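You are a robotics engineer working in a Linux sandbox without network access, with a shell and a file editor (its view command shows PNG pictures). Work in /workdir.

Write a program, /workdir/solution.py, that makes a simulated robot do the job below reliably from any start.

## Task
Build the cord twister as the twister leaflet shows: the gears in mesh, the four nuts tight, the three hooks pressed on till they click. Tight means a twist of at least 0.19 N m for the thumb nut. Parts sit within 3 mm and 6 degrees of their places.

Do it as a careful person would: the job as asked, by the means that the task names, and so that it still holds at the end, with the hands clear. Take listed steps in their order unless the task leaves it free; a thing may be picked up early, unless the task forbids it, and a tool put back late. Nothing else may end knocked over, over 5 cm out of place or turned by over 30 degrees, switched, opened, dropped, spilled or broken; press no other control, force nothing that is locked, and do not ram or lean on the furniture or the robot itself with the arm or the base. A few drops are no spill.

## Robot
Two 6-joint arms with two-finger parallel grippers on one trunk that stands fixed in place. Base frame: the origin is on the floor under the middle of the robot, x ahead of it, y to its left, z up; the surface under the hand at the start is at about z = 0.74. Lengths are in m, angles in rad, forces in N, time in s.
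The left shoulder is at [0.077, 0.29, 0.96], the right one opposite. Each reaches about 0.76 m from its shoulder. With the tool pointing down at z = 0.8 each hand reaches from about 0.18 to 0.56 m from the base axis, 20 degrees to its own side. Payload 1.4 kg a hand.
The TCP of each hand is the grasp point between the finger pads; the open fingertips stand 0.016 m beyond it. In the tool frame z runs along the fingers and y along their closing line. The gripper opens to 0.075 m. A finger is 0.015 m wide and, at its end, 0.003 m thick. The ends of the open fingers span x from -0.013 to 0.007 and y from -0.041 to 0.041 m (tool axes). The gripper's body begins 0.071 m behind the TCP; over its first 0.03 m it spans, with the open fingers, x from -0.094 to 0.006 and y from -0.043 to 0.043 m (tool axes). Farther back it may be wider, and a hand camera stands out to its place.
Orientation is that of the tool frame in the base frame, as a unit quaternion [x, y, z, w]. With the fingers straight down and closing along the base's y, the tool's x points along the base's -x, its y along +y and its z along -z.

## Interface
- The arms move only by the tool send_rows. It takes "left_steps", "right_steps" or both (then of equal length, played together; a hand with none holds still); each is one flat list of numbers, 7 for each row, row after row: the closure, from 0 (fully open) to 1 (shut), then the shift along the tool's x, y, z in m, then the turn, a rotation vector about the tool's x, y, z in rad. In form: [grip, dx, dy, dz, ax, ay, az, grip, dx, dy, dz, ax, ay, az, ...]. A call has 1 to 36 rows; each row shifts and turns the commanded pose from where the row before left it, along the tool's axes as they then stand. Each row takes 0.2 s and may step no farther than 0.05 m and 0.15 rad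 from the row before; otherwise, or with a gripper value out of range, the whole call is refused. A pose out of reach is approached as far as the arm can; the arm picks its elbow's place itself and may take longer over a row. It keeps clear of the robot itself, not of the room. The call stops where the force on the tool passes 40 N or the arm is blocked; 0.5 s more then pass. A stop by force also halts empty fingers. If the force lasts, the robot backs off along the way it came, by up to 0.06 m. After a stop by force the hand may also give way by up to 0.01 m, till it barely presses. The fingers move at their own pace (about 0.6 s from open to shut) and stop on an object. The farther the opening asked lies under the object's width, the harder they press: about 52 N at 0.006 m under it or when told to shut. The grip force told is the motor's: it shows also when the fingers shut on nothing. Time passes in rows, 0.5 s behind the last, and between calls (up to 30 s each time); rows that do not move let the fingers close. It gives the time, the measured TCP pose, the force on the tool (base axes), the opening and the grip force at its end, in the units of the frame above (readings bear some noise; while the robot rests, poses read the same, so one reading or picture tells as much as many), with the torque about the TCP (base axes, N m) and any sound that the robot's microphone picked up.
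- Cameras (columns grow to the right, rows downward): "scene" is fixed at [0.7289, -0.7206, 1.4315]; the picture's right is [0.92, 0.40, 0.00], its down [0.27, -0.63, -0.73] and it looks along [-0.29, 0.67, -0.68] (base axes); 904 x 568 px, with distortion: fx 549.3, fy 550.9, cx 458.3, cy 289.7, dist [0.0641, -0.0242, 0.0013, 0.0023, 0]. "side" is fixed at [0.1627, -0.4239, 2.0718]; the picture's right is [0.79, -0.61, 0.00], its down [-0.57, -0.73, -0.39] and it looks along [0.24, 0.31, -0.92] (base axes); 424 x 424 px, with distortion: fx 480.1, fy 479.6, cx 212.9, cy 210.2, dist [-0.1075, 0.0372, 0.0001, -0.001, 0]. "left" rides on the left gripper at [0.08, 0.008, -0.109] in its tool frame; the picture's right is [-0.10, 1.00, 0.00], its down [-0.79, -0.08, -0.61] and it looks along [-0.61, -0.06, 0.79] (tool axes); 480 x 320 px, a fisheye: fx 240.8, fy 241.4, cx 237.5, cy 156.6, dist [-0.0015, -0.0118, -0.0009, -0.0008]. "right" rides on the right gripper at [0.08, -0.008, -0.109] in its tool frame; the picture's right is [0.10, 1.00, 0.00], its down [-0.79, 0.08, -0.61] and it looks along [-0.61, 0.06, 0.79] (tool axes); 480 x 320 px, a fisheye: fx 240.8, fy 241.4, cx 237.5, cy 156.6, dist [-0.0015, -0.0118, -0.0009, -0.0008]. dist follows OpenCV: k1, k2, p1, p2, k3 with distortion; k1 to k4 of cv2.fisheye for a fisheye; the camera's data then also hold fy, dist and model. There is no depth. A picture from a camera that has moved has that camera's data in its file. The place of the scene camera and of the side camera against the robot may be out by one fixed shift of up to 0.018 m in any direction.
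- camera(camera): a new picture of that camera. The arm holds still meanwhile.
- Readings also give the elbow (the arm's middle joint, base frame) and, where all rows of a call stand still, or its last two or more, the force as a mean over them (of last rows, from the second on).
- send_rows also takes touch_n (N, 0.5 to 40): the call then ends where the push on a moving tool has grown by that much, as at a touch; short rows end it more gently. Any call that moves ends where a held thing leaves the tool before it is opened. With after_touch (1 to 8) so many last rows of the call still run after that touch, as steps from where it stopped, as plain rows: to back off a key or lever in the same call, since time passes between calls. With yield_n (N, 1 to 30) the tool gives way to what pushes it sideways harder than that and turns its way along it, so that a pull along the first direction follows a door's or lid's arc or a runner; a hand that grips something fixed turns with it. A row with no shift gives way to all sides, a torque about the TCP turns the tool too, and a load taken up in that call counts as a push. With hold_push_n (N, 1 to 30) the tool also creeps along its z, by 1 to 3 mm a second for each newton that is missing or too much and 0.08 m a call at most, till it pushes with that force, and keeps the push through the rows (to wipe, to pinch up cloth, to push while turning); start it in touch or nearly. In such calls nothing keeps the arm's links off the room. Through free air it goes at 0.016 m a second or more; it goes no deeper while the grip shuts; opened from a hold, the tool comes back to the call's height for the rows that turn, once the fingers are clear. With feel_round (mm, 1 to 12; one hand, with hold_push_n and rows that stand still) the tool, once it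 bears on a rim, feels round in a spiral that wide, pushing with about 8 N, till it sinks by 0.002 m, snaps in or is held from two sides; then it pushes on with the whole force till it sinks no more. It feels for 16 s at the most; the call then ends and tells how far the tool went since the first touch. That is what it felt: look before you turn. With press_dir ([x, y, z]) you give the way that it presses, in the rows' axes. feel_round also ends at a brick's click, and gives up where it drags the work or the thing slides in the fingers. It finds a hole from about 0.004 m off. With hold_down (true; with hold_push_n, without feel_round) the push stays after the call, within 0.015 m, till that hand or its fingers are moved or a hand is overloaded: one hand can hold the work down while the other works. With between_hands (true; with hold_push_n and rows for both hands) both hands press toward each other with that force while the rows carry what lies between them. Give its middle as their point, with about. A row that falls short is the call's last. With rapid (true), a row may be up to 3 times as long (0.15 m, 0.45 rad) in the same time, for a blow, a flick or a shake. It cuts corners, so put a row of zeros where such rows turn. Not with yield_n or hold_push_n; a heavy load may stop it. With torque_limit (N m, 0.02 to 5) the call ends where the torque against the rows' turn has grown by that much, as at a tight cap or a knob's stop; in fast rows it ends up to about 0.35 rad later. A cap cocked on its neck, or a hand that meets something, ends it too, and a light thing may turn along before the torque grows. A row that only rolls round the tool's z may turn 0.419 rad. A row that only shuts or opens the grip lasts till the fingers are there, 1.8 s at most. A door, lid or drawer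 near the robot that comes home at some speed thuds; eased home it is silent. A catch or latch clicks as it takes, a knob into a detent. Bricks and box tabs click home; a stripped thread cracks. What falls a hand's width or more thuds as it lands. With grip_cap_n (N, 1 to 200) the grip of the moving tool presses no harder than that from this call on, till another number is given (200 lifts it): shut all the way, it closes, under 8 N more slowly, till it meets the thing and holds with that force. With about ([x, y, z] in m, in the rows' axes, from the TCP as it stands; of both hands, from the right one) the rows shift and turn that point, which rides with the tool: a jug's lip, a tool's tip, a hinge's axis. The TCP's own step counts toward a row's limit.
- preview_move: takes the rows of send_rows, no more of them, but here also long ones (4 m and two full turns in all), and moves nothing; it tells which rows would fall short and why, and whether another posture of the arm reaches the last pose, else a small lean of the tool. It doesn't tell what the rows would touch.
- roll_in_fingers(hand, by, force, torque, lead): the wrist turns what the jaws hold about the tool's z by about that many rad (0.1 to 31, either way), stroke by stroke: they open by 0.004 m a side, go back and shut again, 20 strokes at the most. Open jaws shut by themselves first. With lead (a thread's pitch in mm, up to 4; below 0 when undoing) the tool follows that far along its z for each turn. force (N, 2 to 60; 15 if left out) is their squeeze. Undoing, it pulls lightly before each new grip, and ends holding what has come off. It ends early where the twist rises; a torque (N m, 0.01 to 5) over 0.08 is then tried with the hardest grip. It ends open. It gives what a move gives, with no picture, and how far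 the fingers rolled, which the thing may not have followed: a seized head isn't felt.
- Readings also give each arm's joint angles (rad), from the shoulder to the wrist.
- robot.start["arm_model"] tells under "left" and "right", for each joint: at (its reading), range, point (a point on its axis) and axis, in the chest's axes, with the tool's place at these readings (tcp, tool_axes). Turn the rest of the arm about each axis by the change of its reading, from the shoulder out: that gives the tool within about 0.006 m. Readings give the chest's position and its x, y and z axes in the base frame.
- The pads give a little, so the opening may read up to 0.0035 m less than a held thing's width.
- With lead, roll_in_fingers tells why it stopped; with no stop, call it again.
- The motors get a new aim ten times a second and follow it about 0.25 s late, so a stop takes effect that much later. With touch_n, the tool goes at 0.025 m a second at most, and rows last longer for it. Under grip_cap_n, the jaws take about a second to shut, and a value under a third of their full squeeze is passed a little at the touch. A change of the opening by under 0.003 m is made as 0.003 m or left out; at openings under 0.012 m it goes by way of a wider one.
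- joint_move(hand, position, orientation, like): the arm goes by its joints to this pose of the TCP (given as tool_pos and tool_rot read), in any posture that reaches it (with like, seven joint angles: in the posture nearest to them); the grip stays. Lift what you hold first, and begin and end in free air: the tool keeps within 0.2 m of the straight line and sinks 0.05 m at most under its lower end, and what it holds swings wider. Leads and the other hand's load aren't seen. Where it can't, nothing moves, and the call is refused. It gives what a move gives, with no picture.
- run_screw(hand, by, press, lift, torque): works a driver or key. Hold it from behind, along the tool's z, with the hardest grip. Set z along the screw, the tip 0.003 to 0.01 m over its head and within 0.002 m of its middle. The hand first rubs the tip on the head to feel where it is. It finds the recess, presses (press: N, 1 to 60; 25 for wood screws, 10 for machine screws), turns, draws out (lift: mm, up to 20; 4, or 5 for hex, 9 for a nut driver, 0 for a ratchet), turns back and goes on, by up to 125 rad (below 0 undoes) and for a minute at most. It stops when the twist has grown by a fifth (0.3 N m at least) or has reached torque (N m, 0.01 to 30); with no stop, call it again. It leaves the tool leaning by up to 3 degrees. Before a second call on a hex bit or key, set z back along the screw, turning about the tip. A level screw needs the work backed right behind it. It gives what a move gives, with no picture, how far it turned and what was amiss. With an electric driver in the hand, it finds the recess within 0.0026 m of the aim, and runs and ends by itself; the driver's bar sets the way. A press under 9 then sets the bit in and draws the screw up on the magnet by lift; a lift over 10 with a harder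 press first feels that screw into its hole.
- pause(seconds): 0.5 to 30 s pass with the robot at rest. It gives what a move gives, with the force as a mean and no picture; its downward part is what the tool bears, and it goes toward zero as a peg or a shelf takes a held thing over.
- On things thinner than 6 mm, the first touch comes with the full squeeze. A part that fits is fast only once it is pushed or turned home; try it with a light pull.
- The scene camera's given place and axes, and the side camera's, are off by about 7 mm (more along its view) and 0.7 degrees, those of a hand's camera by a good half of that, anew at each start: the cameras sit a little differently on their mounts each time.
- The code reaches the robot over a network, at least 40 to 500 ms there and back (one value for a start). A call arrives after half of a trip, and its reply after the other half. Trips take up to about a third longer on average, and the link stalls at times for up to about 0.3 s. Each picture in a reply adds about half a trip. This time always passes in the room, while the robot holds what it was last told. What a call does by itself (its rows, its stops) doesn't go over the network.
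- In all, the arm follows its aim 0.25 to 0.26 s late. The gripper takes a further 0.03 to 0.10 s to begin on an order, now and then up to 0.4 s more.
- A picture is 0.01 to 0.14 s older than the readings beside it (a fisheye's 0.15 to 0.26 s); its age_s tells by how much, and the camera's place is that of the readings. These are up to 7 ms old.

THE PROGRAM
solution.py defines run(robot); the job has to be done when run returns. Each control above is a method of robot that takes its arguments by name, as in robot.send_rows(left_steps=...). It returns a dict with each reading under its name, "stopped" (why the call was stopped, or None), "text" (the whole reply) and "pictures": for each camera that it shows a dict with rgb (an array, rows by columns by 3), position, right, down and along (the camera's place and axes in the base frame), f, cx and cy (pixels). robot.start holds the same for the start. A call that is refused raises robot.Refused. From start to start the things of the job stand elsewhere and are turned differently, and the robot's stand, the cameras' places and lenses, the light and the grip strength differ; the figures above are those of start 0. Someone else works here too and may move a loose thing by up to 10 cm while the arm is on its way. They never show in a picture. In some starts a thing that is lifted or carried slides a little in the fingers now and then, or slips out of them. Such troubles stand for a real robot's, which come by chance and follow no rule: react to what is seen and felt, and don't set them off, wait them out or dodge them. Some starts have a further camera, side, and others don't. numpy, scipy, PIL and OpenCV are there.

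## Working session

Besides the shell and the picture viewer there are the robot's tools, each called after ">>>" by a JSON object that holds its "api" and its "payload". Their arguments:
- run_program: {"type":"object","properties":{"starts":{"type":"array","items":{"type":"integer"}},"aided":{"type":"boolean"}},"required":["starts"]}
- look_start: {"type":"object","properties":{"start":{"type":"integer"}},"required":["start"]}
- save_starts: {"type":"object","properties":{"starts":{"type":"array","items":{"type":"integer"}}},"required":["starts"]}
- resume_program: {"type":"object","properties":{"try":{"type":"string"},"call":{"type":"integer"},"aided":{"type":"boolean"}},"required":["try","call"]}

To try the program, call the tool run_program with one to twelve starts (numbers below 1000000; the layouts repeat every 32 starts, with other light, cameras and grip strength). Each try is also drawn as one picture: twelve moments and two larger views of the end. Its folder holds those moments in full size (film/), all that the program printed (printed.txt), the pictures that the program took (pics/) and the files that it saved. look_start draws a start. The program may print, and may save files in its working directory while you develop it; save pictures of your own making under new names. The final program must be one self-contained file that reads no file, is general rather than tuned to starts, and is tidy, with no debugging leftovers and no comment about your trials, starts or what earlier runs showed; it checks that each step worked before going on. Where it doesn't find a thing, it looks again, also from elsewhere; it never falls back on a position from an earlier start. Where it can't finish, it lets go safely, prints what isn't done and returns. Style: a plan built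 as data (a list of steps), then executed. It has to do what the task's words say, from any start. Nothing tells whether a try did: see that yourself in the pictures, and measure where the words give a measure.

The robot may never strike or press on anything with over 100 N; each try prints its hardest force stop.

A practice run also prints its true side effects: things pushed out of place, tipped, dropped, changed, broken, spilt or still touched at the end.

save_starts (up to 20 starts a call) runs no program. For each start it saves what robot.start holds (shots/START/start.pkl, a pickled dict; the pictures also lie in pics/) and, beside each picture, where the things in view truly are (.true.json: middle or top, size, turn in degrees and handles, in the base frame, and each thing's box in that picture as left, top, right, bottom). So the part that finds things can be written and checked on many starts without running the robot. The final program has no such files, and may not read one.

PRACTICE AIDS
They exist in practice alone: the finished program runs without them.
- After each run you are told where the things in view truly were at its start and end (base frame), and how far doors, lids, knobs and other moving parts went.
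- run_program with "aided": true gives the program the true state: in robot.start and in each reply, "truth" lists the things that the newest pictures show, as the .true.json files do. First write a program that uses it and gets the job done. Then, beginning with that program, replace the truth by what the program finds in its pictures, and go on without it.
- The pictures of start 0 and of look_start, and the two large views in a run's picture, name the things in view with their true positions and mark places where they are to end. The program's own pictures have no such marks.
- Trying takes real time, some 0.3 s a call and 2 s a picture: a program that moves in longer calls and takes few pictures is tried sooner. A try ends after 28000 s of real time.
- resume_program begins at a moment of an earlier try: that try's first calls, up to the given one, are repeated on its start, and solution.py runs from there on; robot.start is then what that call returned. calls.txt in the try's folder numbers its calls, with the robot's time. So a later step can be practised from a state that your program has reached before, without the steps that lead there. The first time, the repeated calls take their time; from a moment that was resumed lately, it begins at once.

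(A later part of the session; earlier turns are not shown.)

```bash
cd /workdir && cat solution.py && ls && wc -l src/*.py && python dev/chk.py
```

```text
LIMIT=2200
SKIP=lambda n:n.startswith('tighten') and n[-1]!='41'[START%2]
exec(open('/workdir/dev/h.py').read())
__pycache__
bak
build.py
dev
kin0.py
mont.py
pics
runs
shots
solution.py
src
start0
truthlib.py
v
   120 src/a_head.py
    61 src/b_arm.py
   122 src/c_shape.py
    64 src/d_parts.py
   197 src/e_vision.py
   283 src/f_hand.py
    80 src/g_space.py
    76 src/h_calibrate.py
   217 src/i_grasp.py
   207 src/j_find.py
   153 src/k_cell.py
   113 src/l_finder.py
   154 src/m_handle.py
   155 src/n_push.py
   327 src/o_build.py
    44 src/z_plan.py
  2373 total
undefined {}
unused []
self.x undefined set()
attrs unused set()
long [1264, 1661, 1820, 2345] lines 2373
```

```bash
cd /workdir && cat src/a_head.py src/d_parts.py src/k_cell.py src/z_plan.py
```

```text
"""Builds the cord twister with two arms, guided by the hand cameras."""
import copy
import functools
import itertools

import cv2
import numpy as np
from scipy.linalg import block_diag
from scipy.ndimage import map_coordinates
from scipy.spatial import ConvexHull
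from scipy.spatial.transform import Rotation

MM = 0.001
DEG = np.pi / 180
UP = np.array([0.0, 0.0, 1.0])


class Trouble(Exception):
    """A step did not work out; the message says what was seen or felt."""


# ---------------------------------------------------------------- poses

def unit(v):
    v = np.asarray(v, float)
    return v / (np.linalg.norm(v, axis=-1, keepdims=True) + 1e-12)


def wrap(angle, period=2 * np.pi):
    return (angle + period / 2) % period - period / 2


def turn(vector):
    """Rotation matrices of rotation vectors."""
    vector = np.array(vector, float)
    if vector.ndim == 1:
        return cv2.Rodrigues(vector)[0]
    return Rotation.from_rotvec(vector.reshape(-1, 3)).as_matrix().reshape(vector.shape + (3,))


def turn_vector(matrix):
    return Rotation.from_matrix(matrix[..., :3, :3]).as_rotvec()


def about(axis, angle):
    return turn(np.multiply.outer(angle, np.eye(3)["xyz".index(axis)]))


def pose(rotation=np.eye(3), place=(0, 0, 0)):
    rotation, place = np.asarray(rotation, float), np.asarray(place, float)
    result = np.zeros(np.broadcast_shapes(rotation.shape[:-2], place.shape[:-1]) + (4, 4))
    result[..., :3, :3], result[..., :3, 3], result[..., 3, 3] = rotation, place, 1
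    return result


def inverse(frame):
    back = np.swapaxes(frame[..., :3, :3], -1, -2)
    return pose(back, -(back @ frame[..., :3, 3:])[..., 0])


def apply(frame, points):
    moved = np.asarray(points, float) @ np.swapaxes(frame[..., :3, :3], -1, -2)
    return moved + (frame[..., None, :3, 3] if frame.ndim > 2 and np.ndim(points) > 1 else frame[..., :3, 3])


def shifted(frame, shift):
    return pose(frame[..., :3, :3], frame[..., :3, 3] + shift)


def nudged(frame, step):
    """The frame shifted by step[:3] and turned about its origin by step[3:], in its parent's axes."""
    step = np.asarray(step, float)
    return pose(turn(step[..., 3:]) @ frame[..., :3, :3], frame[..., :3, 3] + step[..., :3])


def difference(frame, other):
    """The step that nudges other into frame."""
    spin = turn_vector(frame[..., :3, :3] @ np.swapaxes(other[..., :3, :3], -1, -2))
    return np.concatenate([frame[..., :3, 3] - other[..., :3, 3], spin], -1)


def swung(frame, centre, vector):
    """The frame turned about the point centre."""
    rotation = turn(vector)
    return pose(rotation, centre - rotation @ centre) @ frame


def heading(vector):
    return np.arctan2(vector[..., 1], vector[..., 0])


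def tool_axes(yaw, tilt):
    """Fingers down, then tipped by tilt toward the heading yaw; the closing line stays level."""
    return about("z", yaw) @ about("y", np.pi - np.asarray(tilt))


def align(source, target):
    """The least rotation vector that takes the direction source to target."""
    axis = np.cross(unit(source), unit(target))
    return unit(axis) * np.arctan2(np.linalg.norm(axis), unit(source) @ unit(target))


def spread(place, spin):
    """Covariance of a pose from its standard deviations."""
    return np.diag(np.r_[np.broadcast_to(place, 3), np.broadcast_to(spin, 3)] ** 2.0)


def spin_doubt(frame, angle):
    """Covariance of a pose that may be turned about its own z."""
    return block_diag(np.zeros((3, 3)), np.outer(frame[:3, 2], frame[:3, 2]) * angle ** 2)


def jacobian(function, x, h=1e-6):
    value = function(x)
    return value, np.stack([(function(x + h * e) - value) / h for e in np.eye(len(x))], -1)


def grid(*axes):
    return [a.ravel() for a in np.meshgrid(*axes, indexing="ij")]


# ---------------------------------------------------------------- the kit (mm)

TABLE_LEVEL, MAT_LEVEL, PLATE_LEVEL = 0.740, 0.748, 0.778
SHAFT_CIRCLE = 40.5
BUSHES = [(0.0, 0.0)] + [(SHAFT_CIRCLE * np.cos(a), SHAFT_CIRCLE * np.sin(a)) for a in np.radians([0, 120, 240])]
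STUDS = [(58.0, 58.0), (58.0, -58.0), (-58.0, 58.0), (-58.0, -58.0)]
BUSH_TOP, STUD_TOP = 12.2, 54.3

BASE = Shape(
    cylinders=[(x, y, 0, BUSH_TOP, 9.3) for x, y in BUSHES] + [(x, y, 0, STUD_TOP, 2.8) for x, y in STUDS],
    hulls=[box((-78, -78, -8), (78, 78, 0))],
    marks=[square_marks(78, 78, 0), square_marks(78, 78, -8)]
    + [ring_marks(x, y, z, r) for x, y in BUSHES for z, r in ((0, 9.3), (BUSH_TOP, 9.3), (BUSH_TOP, 3.5))],
    sides=[(x, y, 0, BUSH_TOP, 9.3) for x, y in BUSHES])


def gear_shape(teeth, root, tip, bottom, top, hub_top, height):
    hub, shaft = 7.9, 3.7
    flank = np.array([(root, -2.15), (tip, -1.0), (tip, 1.0), (root, 2.15)])
    marks = [ring_marks(0, 0, z, r) for z, r in ((top, hub), (hub_top, hub), (hub_top, shaft), (height, 2.3))]
    hulls = []
    for spin in about("z", np.arange(teeth) * 2 * np.pi / teeth):
        faces = [np.c_[flank, [z] * 4] @ spin.T for z in (bottom, top)]
        hulls.append(np.vstack(faces))
        for a, b, c, d in faces:
            marks += [path_marks([a, b]), path_marks([c, d]), np.r_[(b + c) / 2, unit(c - b)][None]]
    round_parts = [(0, 0, 0, height, shaft), (0, 0, top, hub_top, hub)]
    return Shape(round_parts + [(0, 0, bottom, top, root)], hulls, marks,
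                 sides=[(0, 0, 1, bottom, shaft), round_parts[1], (0, 0, hub_top, height - 2, shaft)],
                 bulk=Shape(round_parts + [(0, 0, bottom, top, tip)]))


DRIVE_GEAR = gear_shape(20, 22.0, 27.0, 34.0, 43.2, 54.5, 70.0)
DRIVE_DISC = Shape([(0, 0, 34, 43.2, 25.5), (0, 0, 43.2, 54.5, 7.9)])
SMALL_GEAR = gear_shape(12, 12.0, 16.9, 11.7, 20.8, 32.2, 52.0)
SPACER = Shape([(0, 0, 0, 35.5, 7.9)], marks=[ring_marks(0, 0, z, r) for z in (0, 35.5) for r in (7.9, 3.8)])
NUT = Shape([(0, 0, 0, 6, 6.9), (0, 0, 6, 14, 12.4)],
            marks=[ring_marks(0, 0, z, r) for z, r in ((0, 3.1), (0, 6.9), (6, 6.9), (6, 12.4), (14, 12.4), (14, 3.1))])
HOOK = Shape([(0, 0, 0, 17, 8.7)], marks=[ring_marks(0, 0, z, r) for z, r in ((0, 3.9), (0, 8.7), (17, 8.7))],
             wire=[(0, 0, 17), (0, 0, 23.5)] + [(6.9 * np.cos(a), 0, 33.2 + 6.9 * np.sin(a))
                                                for a in np.radians(np.arange(-45, 176, 20))],
             bulk=Shape([(0, 0, 0, 17, 8.7), (0, 0, 17, 25, 1.5), (0, 0, 25, 41, 8)]))
COVER = Shape(
    cylinders=[(0, 0, 4, 22.5, 10.8)], hulls=[box((-72, -72, 0), (72, 72, 4))],
    marks=[square_marks(72, 72, 0), square_marks(72, 72, 4)]
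    + [ring_marks(0, 0, z, r) for z, r in ((4, 10.8), (22.5, 10.8), (22.5, 4.3))]
    + [ring_marks(x, y, 4, 3.7) for x, y in STUDS] + [ring_marks(x, y, 4, 6.9) for x, y in BUSHES[1:]])
SHAFT_END = Shape([(0, 0, 41, 51, 3.7)], marks=[ring_marks(0, 0, 52.5, 2.3)])
TWISTER = Shape(hulls=[box((-72, -72, 0), (72, 72, 58))])

# The work station, in the axes of the base.
MAT = Shape(hulls=[box((-205, -322, -60), (125, 320, -30))])
STOPS = Shape(hulls=[box((-82, -82, -30), (82, 82, -21))])
RACK = Shape(hulls=[box((-171, 155, -30), (85, 195.5, 8))])
RACK_HOLES = [(-25, 175), (-85, 175), (-145, 175)]
RAILS = Shape(hulls=[box((-25, -268, -30), (95, -180, -14))])
LEAFLET = Shape(hulls=[[(x, y, z) for y in (-212, 212) for x, z in ((0, 0), (158, 276), (212, 0))]])
LEAFLET_PLACE = np.array([175, 38, -36]) * MM
TABLE = Shape(hulls=[box((-245, -1000, -136), (1000, 1000, -38))])

# The robot's own stand, in the robot's axes.
STAND = Shape(cylinders=[(60, y, 850, 1000, 75) for y in (-300, 300)],
              hulls=[box((-100, -450, 794), (177, 450, 866)), box((-100, -125, 600), (125, 125, 808))])

# ---------------------------------------------------------------- the work cell

class Cell:
    """The two hands and what is known about the bench. level is the height that the hands travel and look above."""

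    def __init__(self, robot):
        self.robot = robot
        self.hands = [Hand(robot, "left"), Hand(robot, "right")]
        self.fixtures = [Body(STAND, pose()), Body(TABLE, pose(place=(0.4, 0, PLATE_LEVEL)))]
        self.base, self.parts, self.survey = None, [], []
        self.level = HIGH_LEVEL

    def partner(self, hand):
        return self.hands[hand is self.hands[0]]

    def obstacles(self, hand, skip=()):
        """What the hand has to keep clear of once its partner is out of the way."""
        other = self.partner(hand)
        idle = other.bodies() + other.held() if other.part else [Body(IDLE_HAND, self.rest_pose(other))]
        return [b for b in self.fixtures + self.parts if not any(b is s for s in skip)] + idle

    def others(self, *skip):
        """The bodies on the bench that may hide something."""
        return [b for b in self.fixtures[3:] + self.parts if not any(b is s for s in skip)]

    def rest_pose(self, hand):
        return pose(tool_axes(0.5 * np.sign(hand.arm.root[1]), 0), hand.arm.root * [0, 1.42, 0] + [0.28, 0, 0.98])

    def travel(self, hand, goal, rest=2):
        """Takes the hand through free air to the goal, with its partner out of the way unless that holds a part."""
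        other = self.partner(hand)
        if not other.part and np.linalg.norm(difference(other.aim, self.rest_pose(other))[:3]) > 0.02:
            self.park(other)
        self.move(hand, goal, rest)

    def park(self, hand):
        self.move(hand, self.rest_pose(hand), 1)

    def move(self, hand, goal, rest):
        for patience in (1, 2, 5):
            bodies = self.fixtures + self.parts + self.partner(hand).bodies() + self.partner(hand).held()
            path = route(hand, hand.aim, hand.within_reach(goal), bodies, self.level)
            if path is None:
                raise Trouble(f"the {hand.side} hand finds no free way")
            stopped = hand.play(path, rest=rest)
            if not stopped and lengths(np.array([hand.frame, hand.aim]), 5 * MM, 1.1 * DEG)[0] < patience:
                return
            if stopped not in (None, "out of reach"):
                break
            hand.anchor()
        raise Trouble(f"the {hand.side} hand did not get to its place: {stopped or 'it lags behind'}")

    def look_from(self, hand, frame):
        self.travel(hand, frame, rest=3)
        return hand.look()

    def overview(self, stations):
        """Pictures of the bench from camera stations (x, y on the hand's own side, tilt)."""
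        shots = []
        for hand in self.hands:
            for x, y, tilt in stations:
                eye = np.array([x, y * np.sign(hand.arm.root[1]), 1.06])
                axes = tool_axes(0.3 * heading(eye - hand.arm.root), tilt * DEG)
                nearer = np.outer(np.arange(0, 0.5, 0.05), (hand.arm.root - eye) * [1, 1, 0])
                frames = pose(axes, eye + nearer - axes @ hand.mount[:3, 3])
                shots.append(self.look_from(hand, frames[np.argmax(hand.margin(frames) > 0.1)]))
        self.survey += shots
        return shots

    def set_base(self, base):
        self.base = base
        self.fixtures[1:] = [Body(shape, base.frame) for shape in (TABLE, MAT, STOPS, RACK, RAILS)]
        self.fixtures += [base, Body(LEAFLET, base.frame @ pose(place=LEAFLET_PLACE - [30 * MM, 0, 0]))]

    def find_station(self):
        """Finds the base and calibrates both arms on it."""
        for hand in self.hands:
            hand.anchor()
        for stations in OVERVIEWS:
            found = [body for body in map(find_base, self.overview(stations)) if body]
            if found:
                break
        else:
            raise Trouble("the base is nowhere to be seen")
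        self.set_base(consensus(found))
        views = [self.base_views(hand) for hand in self.hands[::-1]][::-1]
        base, misses = calibrate(self.hands, views, consensus([body for seen in views for _, body in seen]))
        if np.median(misses) > 8:
            raise Trouble("the views of the base do not agree")
        self.set_base(base)
        for shot in self.survey:
            shot.hand.place_shot(shot)
        self.fixtures[-1] = find_leaflet(base, self.survey)

    def base_views(self, hand, count=8):
        """Sightings of the base from postures that differ as much as they can."""
        frames, sights, distances = viewpoints(hand, self.base.frame[:3, 3], np.arange(0.21, 0.46, 0.04))
        balls = hand.balls(OPENING)
        cost = np.where(lowest_point(balls, frames) > HIGH_LEVEL + 0.015, view_costs(sights, distances, 60 * DEG), np.inf)
        frames = frames[np.argsort(cost)[:max(60, np.sum(cost < cost.min() + 1.6))]]
        frames = frames[clearance(balls, frames, self.obstacles(hand)) > 35 * MM]
        joints, chosen = hand.joints(frames), [0]
        while len(chosen) < min(2 * count, len(frames)):
            apart = np.linalg.norm((joints[:, None] - joints[chosen]) * [2, 1, 1, 1, 1, 0.5], axis=2)
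            chosen.append(int(apart.min(1).argmax()))
        seen = []
        for k in sorted(chosen[:count], key=lambda k: joints[k, 5]) + chosen[count:]:
            if len(seen) < count:
                self.survey.append(self.look_from(hand, frames[k]))
                body = find_base(self.survey[-1])
                seen += [(self.survey[-1], body)] if body else []
        if len(seen) < 4:
            raise Trouble(f"the {hand.side} camera does not make out the base")
        return seen

    def look_at(self, target, distance, elevation=55, unlike=(), skip=()):
        """A picture of the target, from another side than the shots unlike."""
        return self.look_from(*self.viewpoint(target, distance, elevation, [shot.eye for shot in unlike], 40, skip))

    def viewpoint(self, target, distance, elevation, eyes, apart, skip=()):
        """A free hand and its pose for a clear view of the target, at about the distance and elevation.

        The line of sight is to be apart by so many degrees from those of the eyes. The bodies skip may hide the target.
        """
        options = []
        probes = target + box(*np.array([(-10, -10, -2), (10, 10, 6)]) * MM)
        screens = [b for b in self.others(*skip) if b.distance(target[None], 0.1)[0] < 0.1]
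        screens += [Body(hand_shape(hand.width), hand.frame) for hand in self.hands if hand.part]
        for hand in [hand for hand in self.hands if not hand.part]:
            frames, sights, distances = viewpoints(hand, target, distance + np.arange(0, 0.3, 0.03), sides=(-20, 0, 20))
            balls, bodies = hand.balls(OPENING), self.obstacles(hand)
            room = (30 if self.partner(hand).part else 18) * MM
            cost = view_costs(sights, distances, elevation * DEG)
            cost += 0.15 * abs(hand.joints(frames) - hand.joints(hand.aim)).sum(1)
            for eye in eyes:
                cost += 0.075 * np.maximum(apart - np.arccos(np.clip(sights @ unit(target - eye), -1, 1)) / DEG, 0)
            order = np.argsort(np.where(lowest_point(balls, frames) > self.level, cost, np.inf))[:900]
            free = (k for piece in np.array_split(order, 15) if len(piece)
                    for k in piece[clearance(balls, frames[piece], bodies) > room])
            for k in itertools.islice(free, 60):
                hidden = np.any([b.hides(target - distances[k] * sights[k], probes) for b in screens], 0)
                options.append((cost[k] + 6 * np.mean(hidden), hand, frames[k]))
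                if not np.any(hidden):
                    break
        if not options:
            raise Trouble("no camera can be brought to look there")
        return min(options, key=lambda option: option[0])[1:]


LOW_LEVEL, HIGH_LEVEL = 0.806, 0.85
OVERVIEWS = [[(0.22, 0.38, -12), (0.40, 0.40, 12), (0.40, 0.12, 12), (0.22, 0.12, -12)],
             [(0.25, 0.25, -10), (0.33, 0.50, 0), (0.46, 0.27, 22), (0.33, 0.02, 5)]]


# ---------------------------------------------------------------- the plan

def make_plan():
    """The steps in the leaflet's order, each as its name, the Builder's method and that method's arguments."""
    plan = [("find the base", Builder.find_station), ("find the parts", Builder.take_stock),
            ("fetch the parts from behind the base", Builder.gather),
            ("set the drive gear in", Builder.fit, Seat(DRIVE, 0, 0, -21.8, 34))]
    plan += [(f"mesh small gear {n}", Builder.fit, Seat(PINION, x, y, 0.5, 11.7)) for n, (x, y) in enumerate(BUSHES[1:], 1)]
    plan += [(f"slide spacer {n} on", Builder.fit, Seat(SLEEVE, x, y, 0, STUD_TOP)) for n, (x, y) in enumerate(STUDS, 1)]
    plan += [("put the cover on", Builder.fit, Seat(LID, 0, 0, 35.5, 18.8))]
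    for n, (x, y) in enumerate(STUDS, 1):
        seat = Seat(THUMB_NUT, x, y, 39.7, 14.6, thread=6.2)
        plan += [(f"set nut {n} on", Builder.fit, seat), (f"tighten nut {n}", Builder.tighten, seat)]
    plan += [(f"press hook {n} on", Builder.fit, Seat(STRAND_HOOK, x, y, 43.5, 9.5)) for n, (x, y) in enumerate(BUSHES[1:], 1)]
    return plan


def carry_out(builder, name, action, *arguments):
    """Does one step; after any trouble it frees the hands, looks anew and tries again. Tells whether it is done."""
    for attempt in range(6):
        try:
            if attempt and builder.base:
                builder.regain()
            action(builder, *arguments)
            return True
        except (Trouble, builder.robot.Refused) as trouble:
            print(f"{name}: {trouble}")
    return False


def clear_hands(builder):
    builder.free_hands()
    for hand in builder.hands:
        builder.park(hand)


def run(robot):
    builder, plan = Builder(robot), make_plan()
    while plan and carry_out(builder, *plan[0]):
        plan.pop(0)
    carry_out(builder, "clear the hands", clear_hands)
    print("Not done: " + ", ".join(step[0] for step in plan) if plan else "The cord twister is built.")
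```

```bash
cd /workdir && cat src/o_build.py
```

```text
# ---------------------------------------------------------------- assembly

class Seat:
    """Where a part belongs, in mm: its origin in the base's axes, how far above that it meets its mate, and how much
    of that way is screwed."""

    def __init__(self, kind, x, y, z, depth, thread=0):
        self.kind, self.place, self.depth, self.thread = kind, np.array([x, y, z]) * MM, depth * MM, thread * MM


# The offsets (mm), along and across the camera's line of sight, at which a part is tried on its mate.
TAPS = [(0, 0), (0, 0), (0, 0), (1.2, 0), (-1.2, 0), (0, 1.2), (0, -1.2), (2.5, 0), (-2.5, 0), (1.5, 1.5), (-1.5, -1.5),
        (1.5, -1.5), (-1.5, 1.5)]
TIGHT = 0.28
# The grips (N) at which the fingers slip on a nut before its thread can come to harm.
RUNNING_GRIP, FINAL_GRIP = 30, 45
STROKE_GAP, STROKE_LIFT, STROKE_STEP = 14 * MM, 2.5 * MM, 0.22
BRISK = dict(rapid=True, twist=0.3)


class Builder(Fetcher):
    """Fits the parts to their seats."""

    def fitted(self, kind):
        return [part for part in self.parts if part.kind is kind and part.seat]

    def sight_base(self, shot):
        """The base as this shot places it; once the cover is on and hides it, by way of the cover."""
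        mark, held = (self.fitted(LID) or [self.base])[0], [body for hand in self.hands for body in hand.held()]
        guess = Body(mark.shape, mark.frame, spread(1.5 * MM, 0.3 * DEG))
        body, score, _ = track(guess, shot, self.others(mark) + held)
        if score < LEAST_FIT or np.linalg.norm(body.middle - mark.middle) > 4.5 * MM:
            body = guess
        return Body(BASE, body.frame @ inverse(mark.frame) @ self.base.frame, body.doubt)

    def seat_frame(self, seat, base):
        """The frame of a seated part; a small gear is turned so that its teeth fall between the drive gear's."""
        spin = 0.0
        if seat.kind is PINION:
            side, drive = heading(seat.place), heading((inverse(self.base.frame) @ self.fitted(DRIVE)[0].frame)[:3, 0])
            spin = side + np.pi + (side - drive) * DRIVE.teeth / PINION.teeth + np.pi / PINION.teeth
        return base @ pose(about("z", spin), seat.place)

    def gauge(self, part, seat, shot, high):
        """Whether the shot shows the part on the seat's axis, less than high above the seat. If so, notes its pose."""
        base = self.sight_base(shot)
        spin = about("z", heading((inverse(self.base.frame) @ part.frame)[:3, 0]))
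        doubt = spread(np.array([0.4, 0.4, 2.5]) * MM, np.array([0.7, 0.7, 4]) * DEG) + base.doubt
        guesses = [Body(part.shape, base.frame @ pose(spin, seat.place + rise * MM * UP), doubt) for rise in (0, 5, 10)]
        body, score, _ = max((track(guess, shot, self.others(part)) for guess in guesses), key=lambda found: found[1])
        local = inverse(base.frame) @ body.frame
        height = local[2, 3] - seat.place[2]
        if score < LEAST_FIT or not -2.5 * MM < height < high + 2.2 * MM:
            return False
        place = seat.place + np.clip(height, 0, seat.thread) * UP
        part.frame = self.base.frame @ pose(about("z", heading(local[:3, 0])), place)
        part.seat, part.unsure = seat, False
        return True

    def is_seated(self, part, seat, shots, high):
        """Gauges the part in the shots, and in further ones before it says no."""
        for count in range(3):
            if len(shots) == count:
                distance = 0.11 + 1.5 * max(part.shape.radius, 0.04)
                shots.append(self.look_at(part.middle, distance, unlike=shots, skip=[part]))
            if self.gauge(part, seat, shots[-1], high):
                return True
        return False

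    def choose(self, seat):
        """The part that is easiest to bring to the seat, and its next move; no move if it has to be pushed first."""
        kind = seat.kind
        goal = shifted(self.seat_frame(seat, self.base.frame), seat.thread * UP)
        goals = [(goal, 0)] + [(shifted(goal, 12 * MM * UP), 0.4)] * (kind is SLEEVE)
        loose = sorted((part for part in self.parts if part.kind is kind and not part.seat),
                       key=lambda part: np.linalg.norm(part.middle - goal[:3, 3]))
        options = []
        for regrasp, good_enough in ((False, 3), (True, 7)):
            for part in loose:
                move = plan_move(self.hands, part, goals, self.free_spots(part) if regrasp else [],
                                 lambda hand: self.obstacles(hand, [part]))
                options += [(move.cost, part, move)] if move else []
                if move and move.cost < good_enough:
                    break
            if any(cost < good_enough + 2 for cost, _, _ in options):
                break
        if all(cost > 12 for cost, _, _ in options) and any(self.push(part) for part in loose):
            return None, None
        if not options:
            raise Trouble(f"no hand can bring a {kind.name} to its place")
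        return min(options, key=lambda option: option[0])[1:]

    def fit(self, seat):
        """Brings a part to the seat, by way of pushes and free spots if need be."""
        middle = apply(self.seat_frame(seat, self.base.frame), seat.kind.shape.middle)
        for part in self.parts:
            upright = part.frame[2, 2] > 0.9 or seat.kind.flips
            if part.kind is seat.kind and upright and np.linalg.norm(part.middle - middle) < 12 * MM:
                if part.seat or seat.kind is not STRAND_HOOK and self.is_seated(part, seat, [], seat.thread):
                    return
        for _ in range(12):
            part, move = self.choose(seat)
            if move:
                hand = move.hand
                hand.tried.append(move.pick)
                self.pick(part, move)
                hand.tried[-1] = move.put
                if move.final:
                    return self.insert(move, seat)
                self.set_down(hand, carried(move.put, move.put @ hand.load.frame, move.goal), move.put_way)
                hand.tried.pop()
                self.look_anew(part)
        raise Trouble(f"the {seat.kind.name} does not come to lie so that it can be fitted")

    def sight_seat(self, seat, shot):
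        """The base as this shot places it at the seat; for a hook, that is by the end of its shaft."""
        base = self.sight_base(shot).frame
        if seat.kind is STRAND_HOOK:
            shaft = Body(SHAFT_END, base @ pose(place=seat.place * [1, 1, 0]), spread(np.array([1, 1, 0.4]) * MM, 0.1 * DEG))
            screens = self.fitted(LID) + [body for hand in self.hands for body in hand.held()]
            found, score, share = track(shaft, shot, screens)
            if score > GOOD_FIT and share > 0.7:
                return shifted(base, found.middle - shaft.middle)
        return base

    def cross_check(self, hand, seat, base, shot):
        """Corrects the held part's pose by the partner's shot. base is where the hand's own camera has the base."""
        load = hand.load
        shot.blockers.append(Body(hand_shape(hand.width), hand.frame))
        shot.tool = shot.blockers[-1].frame = self.sight_seat(seat, shot) @ inverse(base) @ hand.frame
        depth = np.r_[3 * MM * unit(load.middle - hand.mount[:3, 3]), 0, 0, 0]
        load.doubt = load.doubt + np.outer(depth, depth) + spread(0.3 * MM + 0.015 * load.shape.radius, 0.7 * DEG)
        self.inspect(hand, shot)

    def line_up(self, hand, seat, tool, height, watched):
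        """Holds the part at the height above the seat, on its axis. Gives the tool pose that would seat it.

        One camera hardly tells how far away things are; if the part is watched, the partner's looks on from the side.
        """
        kind = seat.kind
        for _ in range(4):
            shot = hand.look()
            self.inspect(hand, shot)
            if kind is PINION:
                self.gauge(self.fitted(DRIVE)[0], self.fitted(DRIVE)[0].seat, shot, 0)
            base = self.sight_seat(seat, shot)
            if watched:
                self.cross_check(hand, seat, base, self.partner(hand).look())
            tool = carried(tool, tool @ hand.load.frame, self.seat_frame(seat, base), kind.teeth * kind.meshes)
            self.check_room(hand, shifted(tool, min(seat.depth, 12 * MM) * UP))
            miss = difference(shifted(tool, height * UP), hand.frame)
            hand.settle(shifted(tool, height * UP), 1.5 * MM, 2)
            if np.linalg.norm(miss[:3]) < 5 * MM and np.linalg.norm(miss[3:]) < 2 * DEG:
                break
        return tool

    def watch(self, hand, seat):
        """Brings the partner's camera to look at the seat from the side. Tells whether it got there."""
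        target = apply(self.base.frame, seat.place + (seat.depth + 6 * MM) * UP)
        eye = apply(hand.frame, hand.mount[:3, 3])
        try:
            self.travel(*self.viewpoint(target, 0.19 + seat.kind.shape.radius, 40, [eye], 75), rest=3)
        except Trouble:
            return False
        return True

    def check_room(self, hand, tool):
        if hand.margin(tool) < 0 or clearance(hand.balls(hand.width), tool[None], self.obstacles(hand))[0] < -2 * MM:
            raise Trouble(f"the {hand.part.kind.name} sits askew in the fingers")

    def insert(self, move, seat):
        hand, part, kind = move.hand, move.hand.part, seat.kind
        if move.goal[2, 2] < 0:
            hand.load.frame = flipped(hand.load.frame, kind)
        goal = self.seat_frame(seat, self.base.frame)
        tool = carried(move.put, move.put @ hand.load.frame, goal, kind.teeth * kind.meshes)
        self.check_room(hand, shifted(tool, min(seat.depth, 12 * MM) * UP))
        self.travel(hand, shifted(tool, (seat.depth + 12 * MM) * UP), rest=3)
        rest = max(move.goal[2, 3] - goal[2, 3], 0) if move.goal[2, 2] > 0 else 12 * MM
        watched = False
        for count, (along, across) in enumerate(TAPS):
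            if count == (kind is not LID):
                watched = self.watch(hand, seat)
            tool = self.line_up(hand, seat, tool, seat.depth + 11 * MM, watched)
            hand.exit = hand.aim
            sight = about("z", heading(goal[:3, 3] - apply(tool, hand.mount[:3, 3])))
            if self.enter(hand, shifted(tool, seat.depth * UP + sight @ [along, across, 0] * MM)):
                if self.click_on(hand, tool) if kind is STRAND_HOOK else self.slide_on(hand, seat, tool, rest):
                    break
            hand.withdraw()
        else:
            raise Trouble(f"the {kind.name} does not go into its place")
        self.let_go(hand, move.put_way)
        if not self.is_seated(part, seat, [hand.look()], seat.thread) and not hand.clicked:
            raise Trouble(f"the {kind.name} is not in its place")
        part.seat, part.unsure = seat, False
        hand.tried.pop()

    def enter(self, hand, rim):
        """Lowers the part onto its mate, which it meets at the tool pose rim. Tells whether it sinks in."""
        floor = rim[2, 3] - 4.5 * MM
        if hand.lower(floor, line=shifted(rim, 1.5 * MM * UP)):
            hand.press((5, 8, 11), floor)
            return not hand.lower(floor)
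        return True

    def slide_on(self, hand, seat, tool, rest):
        """Lowers the part along its mate till it is at the height rest over the seat. Tells whether it got there."""
        floor = tool[2, 3] + rest
        for reach in (0, 1, 1.7, 2.5):
            if reach:
                self.jiggle(hand, reach * MM, 5 * DEG * reach * (seat.kind is PINION))
            if not hand.lower(floor + 10 * MM, 7 * MM):
                hand.lower(floor - 3 * MM)
            if np.linalg.norm(difference(hand.frame @ hand.load.frame, tool @ hand.load.frame)[:2]) > 5 * MM:
                break
            if hand.frame[2, 3] < floor + 3.5 * MM:
                hand.ease()
                return True
        return False

    def jiggle(self, hand, reach, twist):
        """Moves the held part round in a small circle and turns it to and fro, without easing off."""
        aim, centre = hand.aim, (hand.frame @ hand.load.frame)[:3, 3]
        hand.go([shifted(swung(aim, centre, twist * np.sin(angle) * UP), reach * np.r_[np.cos(angle), np.sin(angle), 0])
                 for angle in np.linspace(0, 2 * np.pi, 13)] + [aim], rest=2)

    def click_on(self, hand, tool):
        """Presses the hook on with a growing force. Tells whether it clicked."""
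        hand.lower(tool[2, 3] + 2 * MM)
        hand.press(range(6, 31, 2), tool[2, 3] - 12 * MM)
        return hand.clicked

    def plan_strokes(self, nut):
        """The hand, its grasp of the nut and the headings between which it can turn that the farthest."""
        yaws = np.radians(np.arange(180, -181, -5))
        frames = pose(about("z", yaws), apply(self.base.frame, nut.seat.place + STROKE_LIFT * UP))
        options = []
        for hand in self.hands:
            for grasp, flaw in zip(THUMB_NUT.grasps, THUMB_NUT.flaws):
                if grasp[2, 2] < -0.3 and grasp[2, 0] < 0.3:
                    free = np.minimum(hand.margin(frames @ grasp), hand.margin(shifted(frames @ grasp, 25 * MM * UP))) > 0.05
                    options.append((stroke_cost(yaws[longest_run(free)], grasp, flaw), hand, grasp, flaw, free))
        best = (np.inf,)
        for cost, hand, grasp, flaw, free in sorted(options, key=lambda option: option[0]):
            if cost >= best[0]:
                break
            balls, bodies = hand.balls(THUMB_NUT.widths[0] + STROKE_GAP), self.obstacles(hand, [nut])
            free[free] = clearance(balls, frames[free] @ grasp, bodies) > 4 * MM
            span = yaws[longest_run(free)]
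            span = span[max(0, (len(span) - 25) // 2):][:25]
            best = min(best, (stroke_cost(span, grasp, flaw), hand, grasp, span), key=lambda option: option[0])
        if np.isinf(best[0]):
            raise Trouble("no hand can turn the nut")
        return best[1], best[2], best[3][0], best[3][-1]

    def tighten(self, seat):
        """Runs the nut down stroke by stroke, and then turns it slowly till it is tight."""
        self.fit(seat)
        nut = next(part for part in self.parts if part.seat is seat)
        hand, grasp, first, last = self.plan_strokes(nut)
        width, centre = THUMB_NUT.widths[0], apply(self.base.frame, seat.place + STROKE_LIFT * UP)
        wide = width + STROKE_GAP

        def tools(start, end):
            yaws = np.linspace(start, end, 2 + int(abs(end - start) / STROKE_STEP))[1:]
            return list(pose(about("z", yaws), centre) @ grasp)

        def twist():
            return hand.torque[2] + np.cross(hand.frame[:3, 3] - centre, hand.force)[2]

        def take_anew(yaw, squeeze):
            frames = [hand.aim] + tools(yaw, first) + tools(first, first) * 2
            hand.go(frames, gaps=[wide] * (len(frames) - 1) + [0], grip_cap_n=squeeze, **BRISK)
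            hand.exit = shifted(hand.aim, 30 * MM * UP)
            if abs(hand.width + 1.5 * MM - width) > 3 * MM:
                nut.seat, nut.unsure = None, True
                raise Trouble(f"the fingers closed to {hand.width / MM:.0f} mm on the nut")

        def swing(start, end, **options):
            """Turns the nut. Gives the heading that it got to, and whether it was stopped."""
            stopped = hand.play(tools(start, end), rest=2, **options)
            yaw = start + wrap(heading((hand.frame @ inverse(grasp))[:3, 0]) - start)
            hand.exit = shifted(hand.aim, 30 * MM * UP)
            return yaw, stopped

        def comes_tight():
            for yaw in np.arange(first - 5 * DEG, max(last, first - 61 * DEG), -5 * DEG):
                swing(yaw, yaw)
                firm.append(twist() > TIGHT)
                if sum(firm[-2:]) == 2 or sum(firm) > 3:
                    return yaw, True
            return yaw, False

        hand.gap, yaw, firm = wide, (first + last) / 2, []
        shot = self.look_from(hand, shifted(tools(yaw, yaw)[0], 25 * MM * UP))
        centre = apply(self.sight_base(shot).frame, seat.place + STROKE_LIFT * UP)
        hand.exit = hand.aim
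        hand.go(tools(yaw, yaw), stride=8 * MM)
        for _ in range(int(9 * 2 * np.pi / (first - last)) + 4):
            take_anew(yaw, RUNNING_GRIP)
            yaw, stopped = swing(first, last, torque_limit=0.2, **BRISK)
            if stopped or twist() > 0.6 * TIGHT:
                take_anew(yaw, FINAL_GRIP)
                yaw, tight = comes_tight()
                if tight:
                    break
        else:
            raise Trouble("the nut does not come tight")
        hand.set_gap(wide, rest=1, grip_cap_n=200)
        hand.withdraw()
        if not self.is_seated(nut, seat, [hand.look()], 0):
            raise Trouble("the nut binds before it is down")


def longest_run(flags):
    """The slice of the longest run of true flags."""
    edges = np.flatnonzero(np.diff(np.r_[0, flags, 0])).reshape(-1, 2)
    return slice(*max(edges, key=lambda run: run[1] - run[0], default=(0, 0)))


def stroke_cost(yaws, grasp, flaw):
    if len(yaws) < 5:
        return np.inf
    return 2.1 / min(yaws[0] - yaws[-1], 2.1) + 2 * (1 + grasp[2, 2]) + 2 * flaw
```

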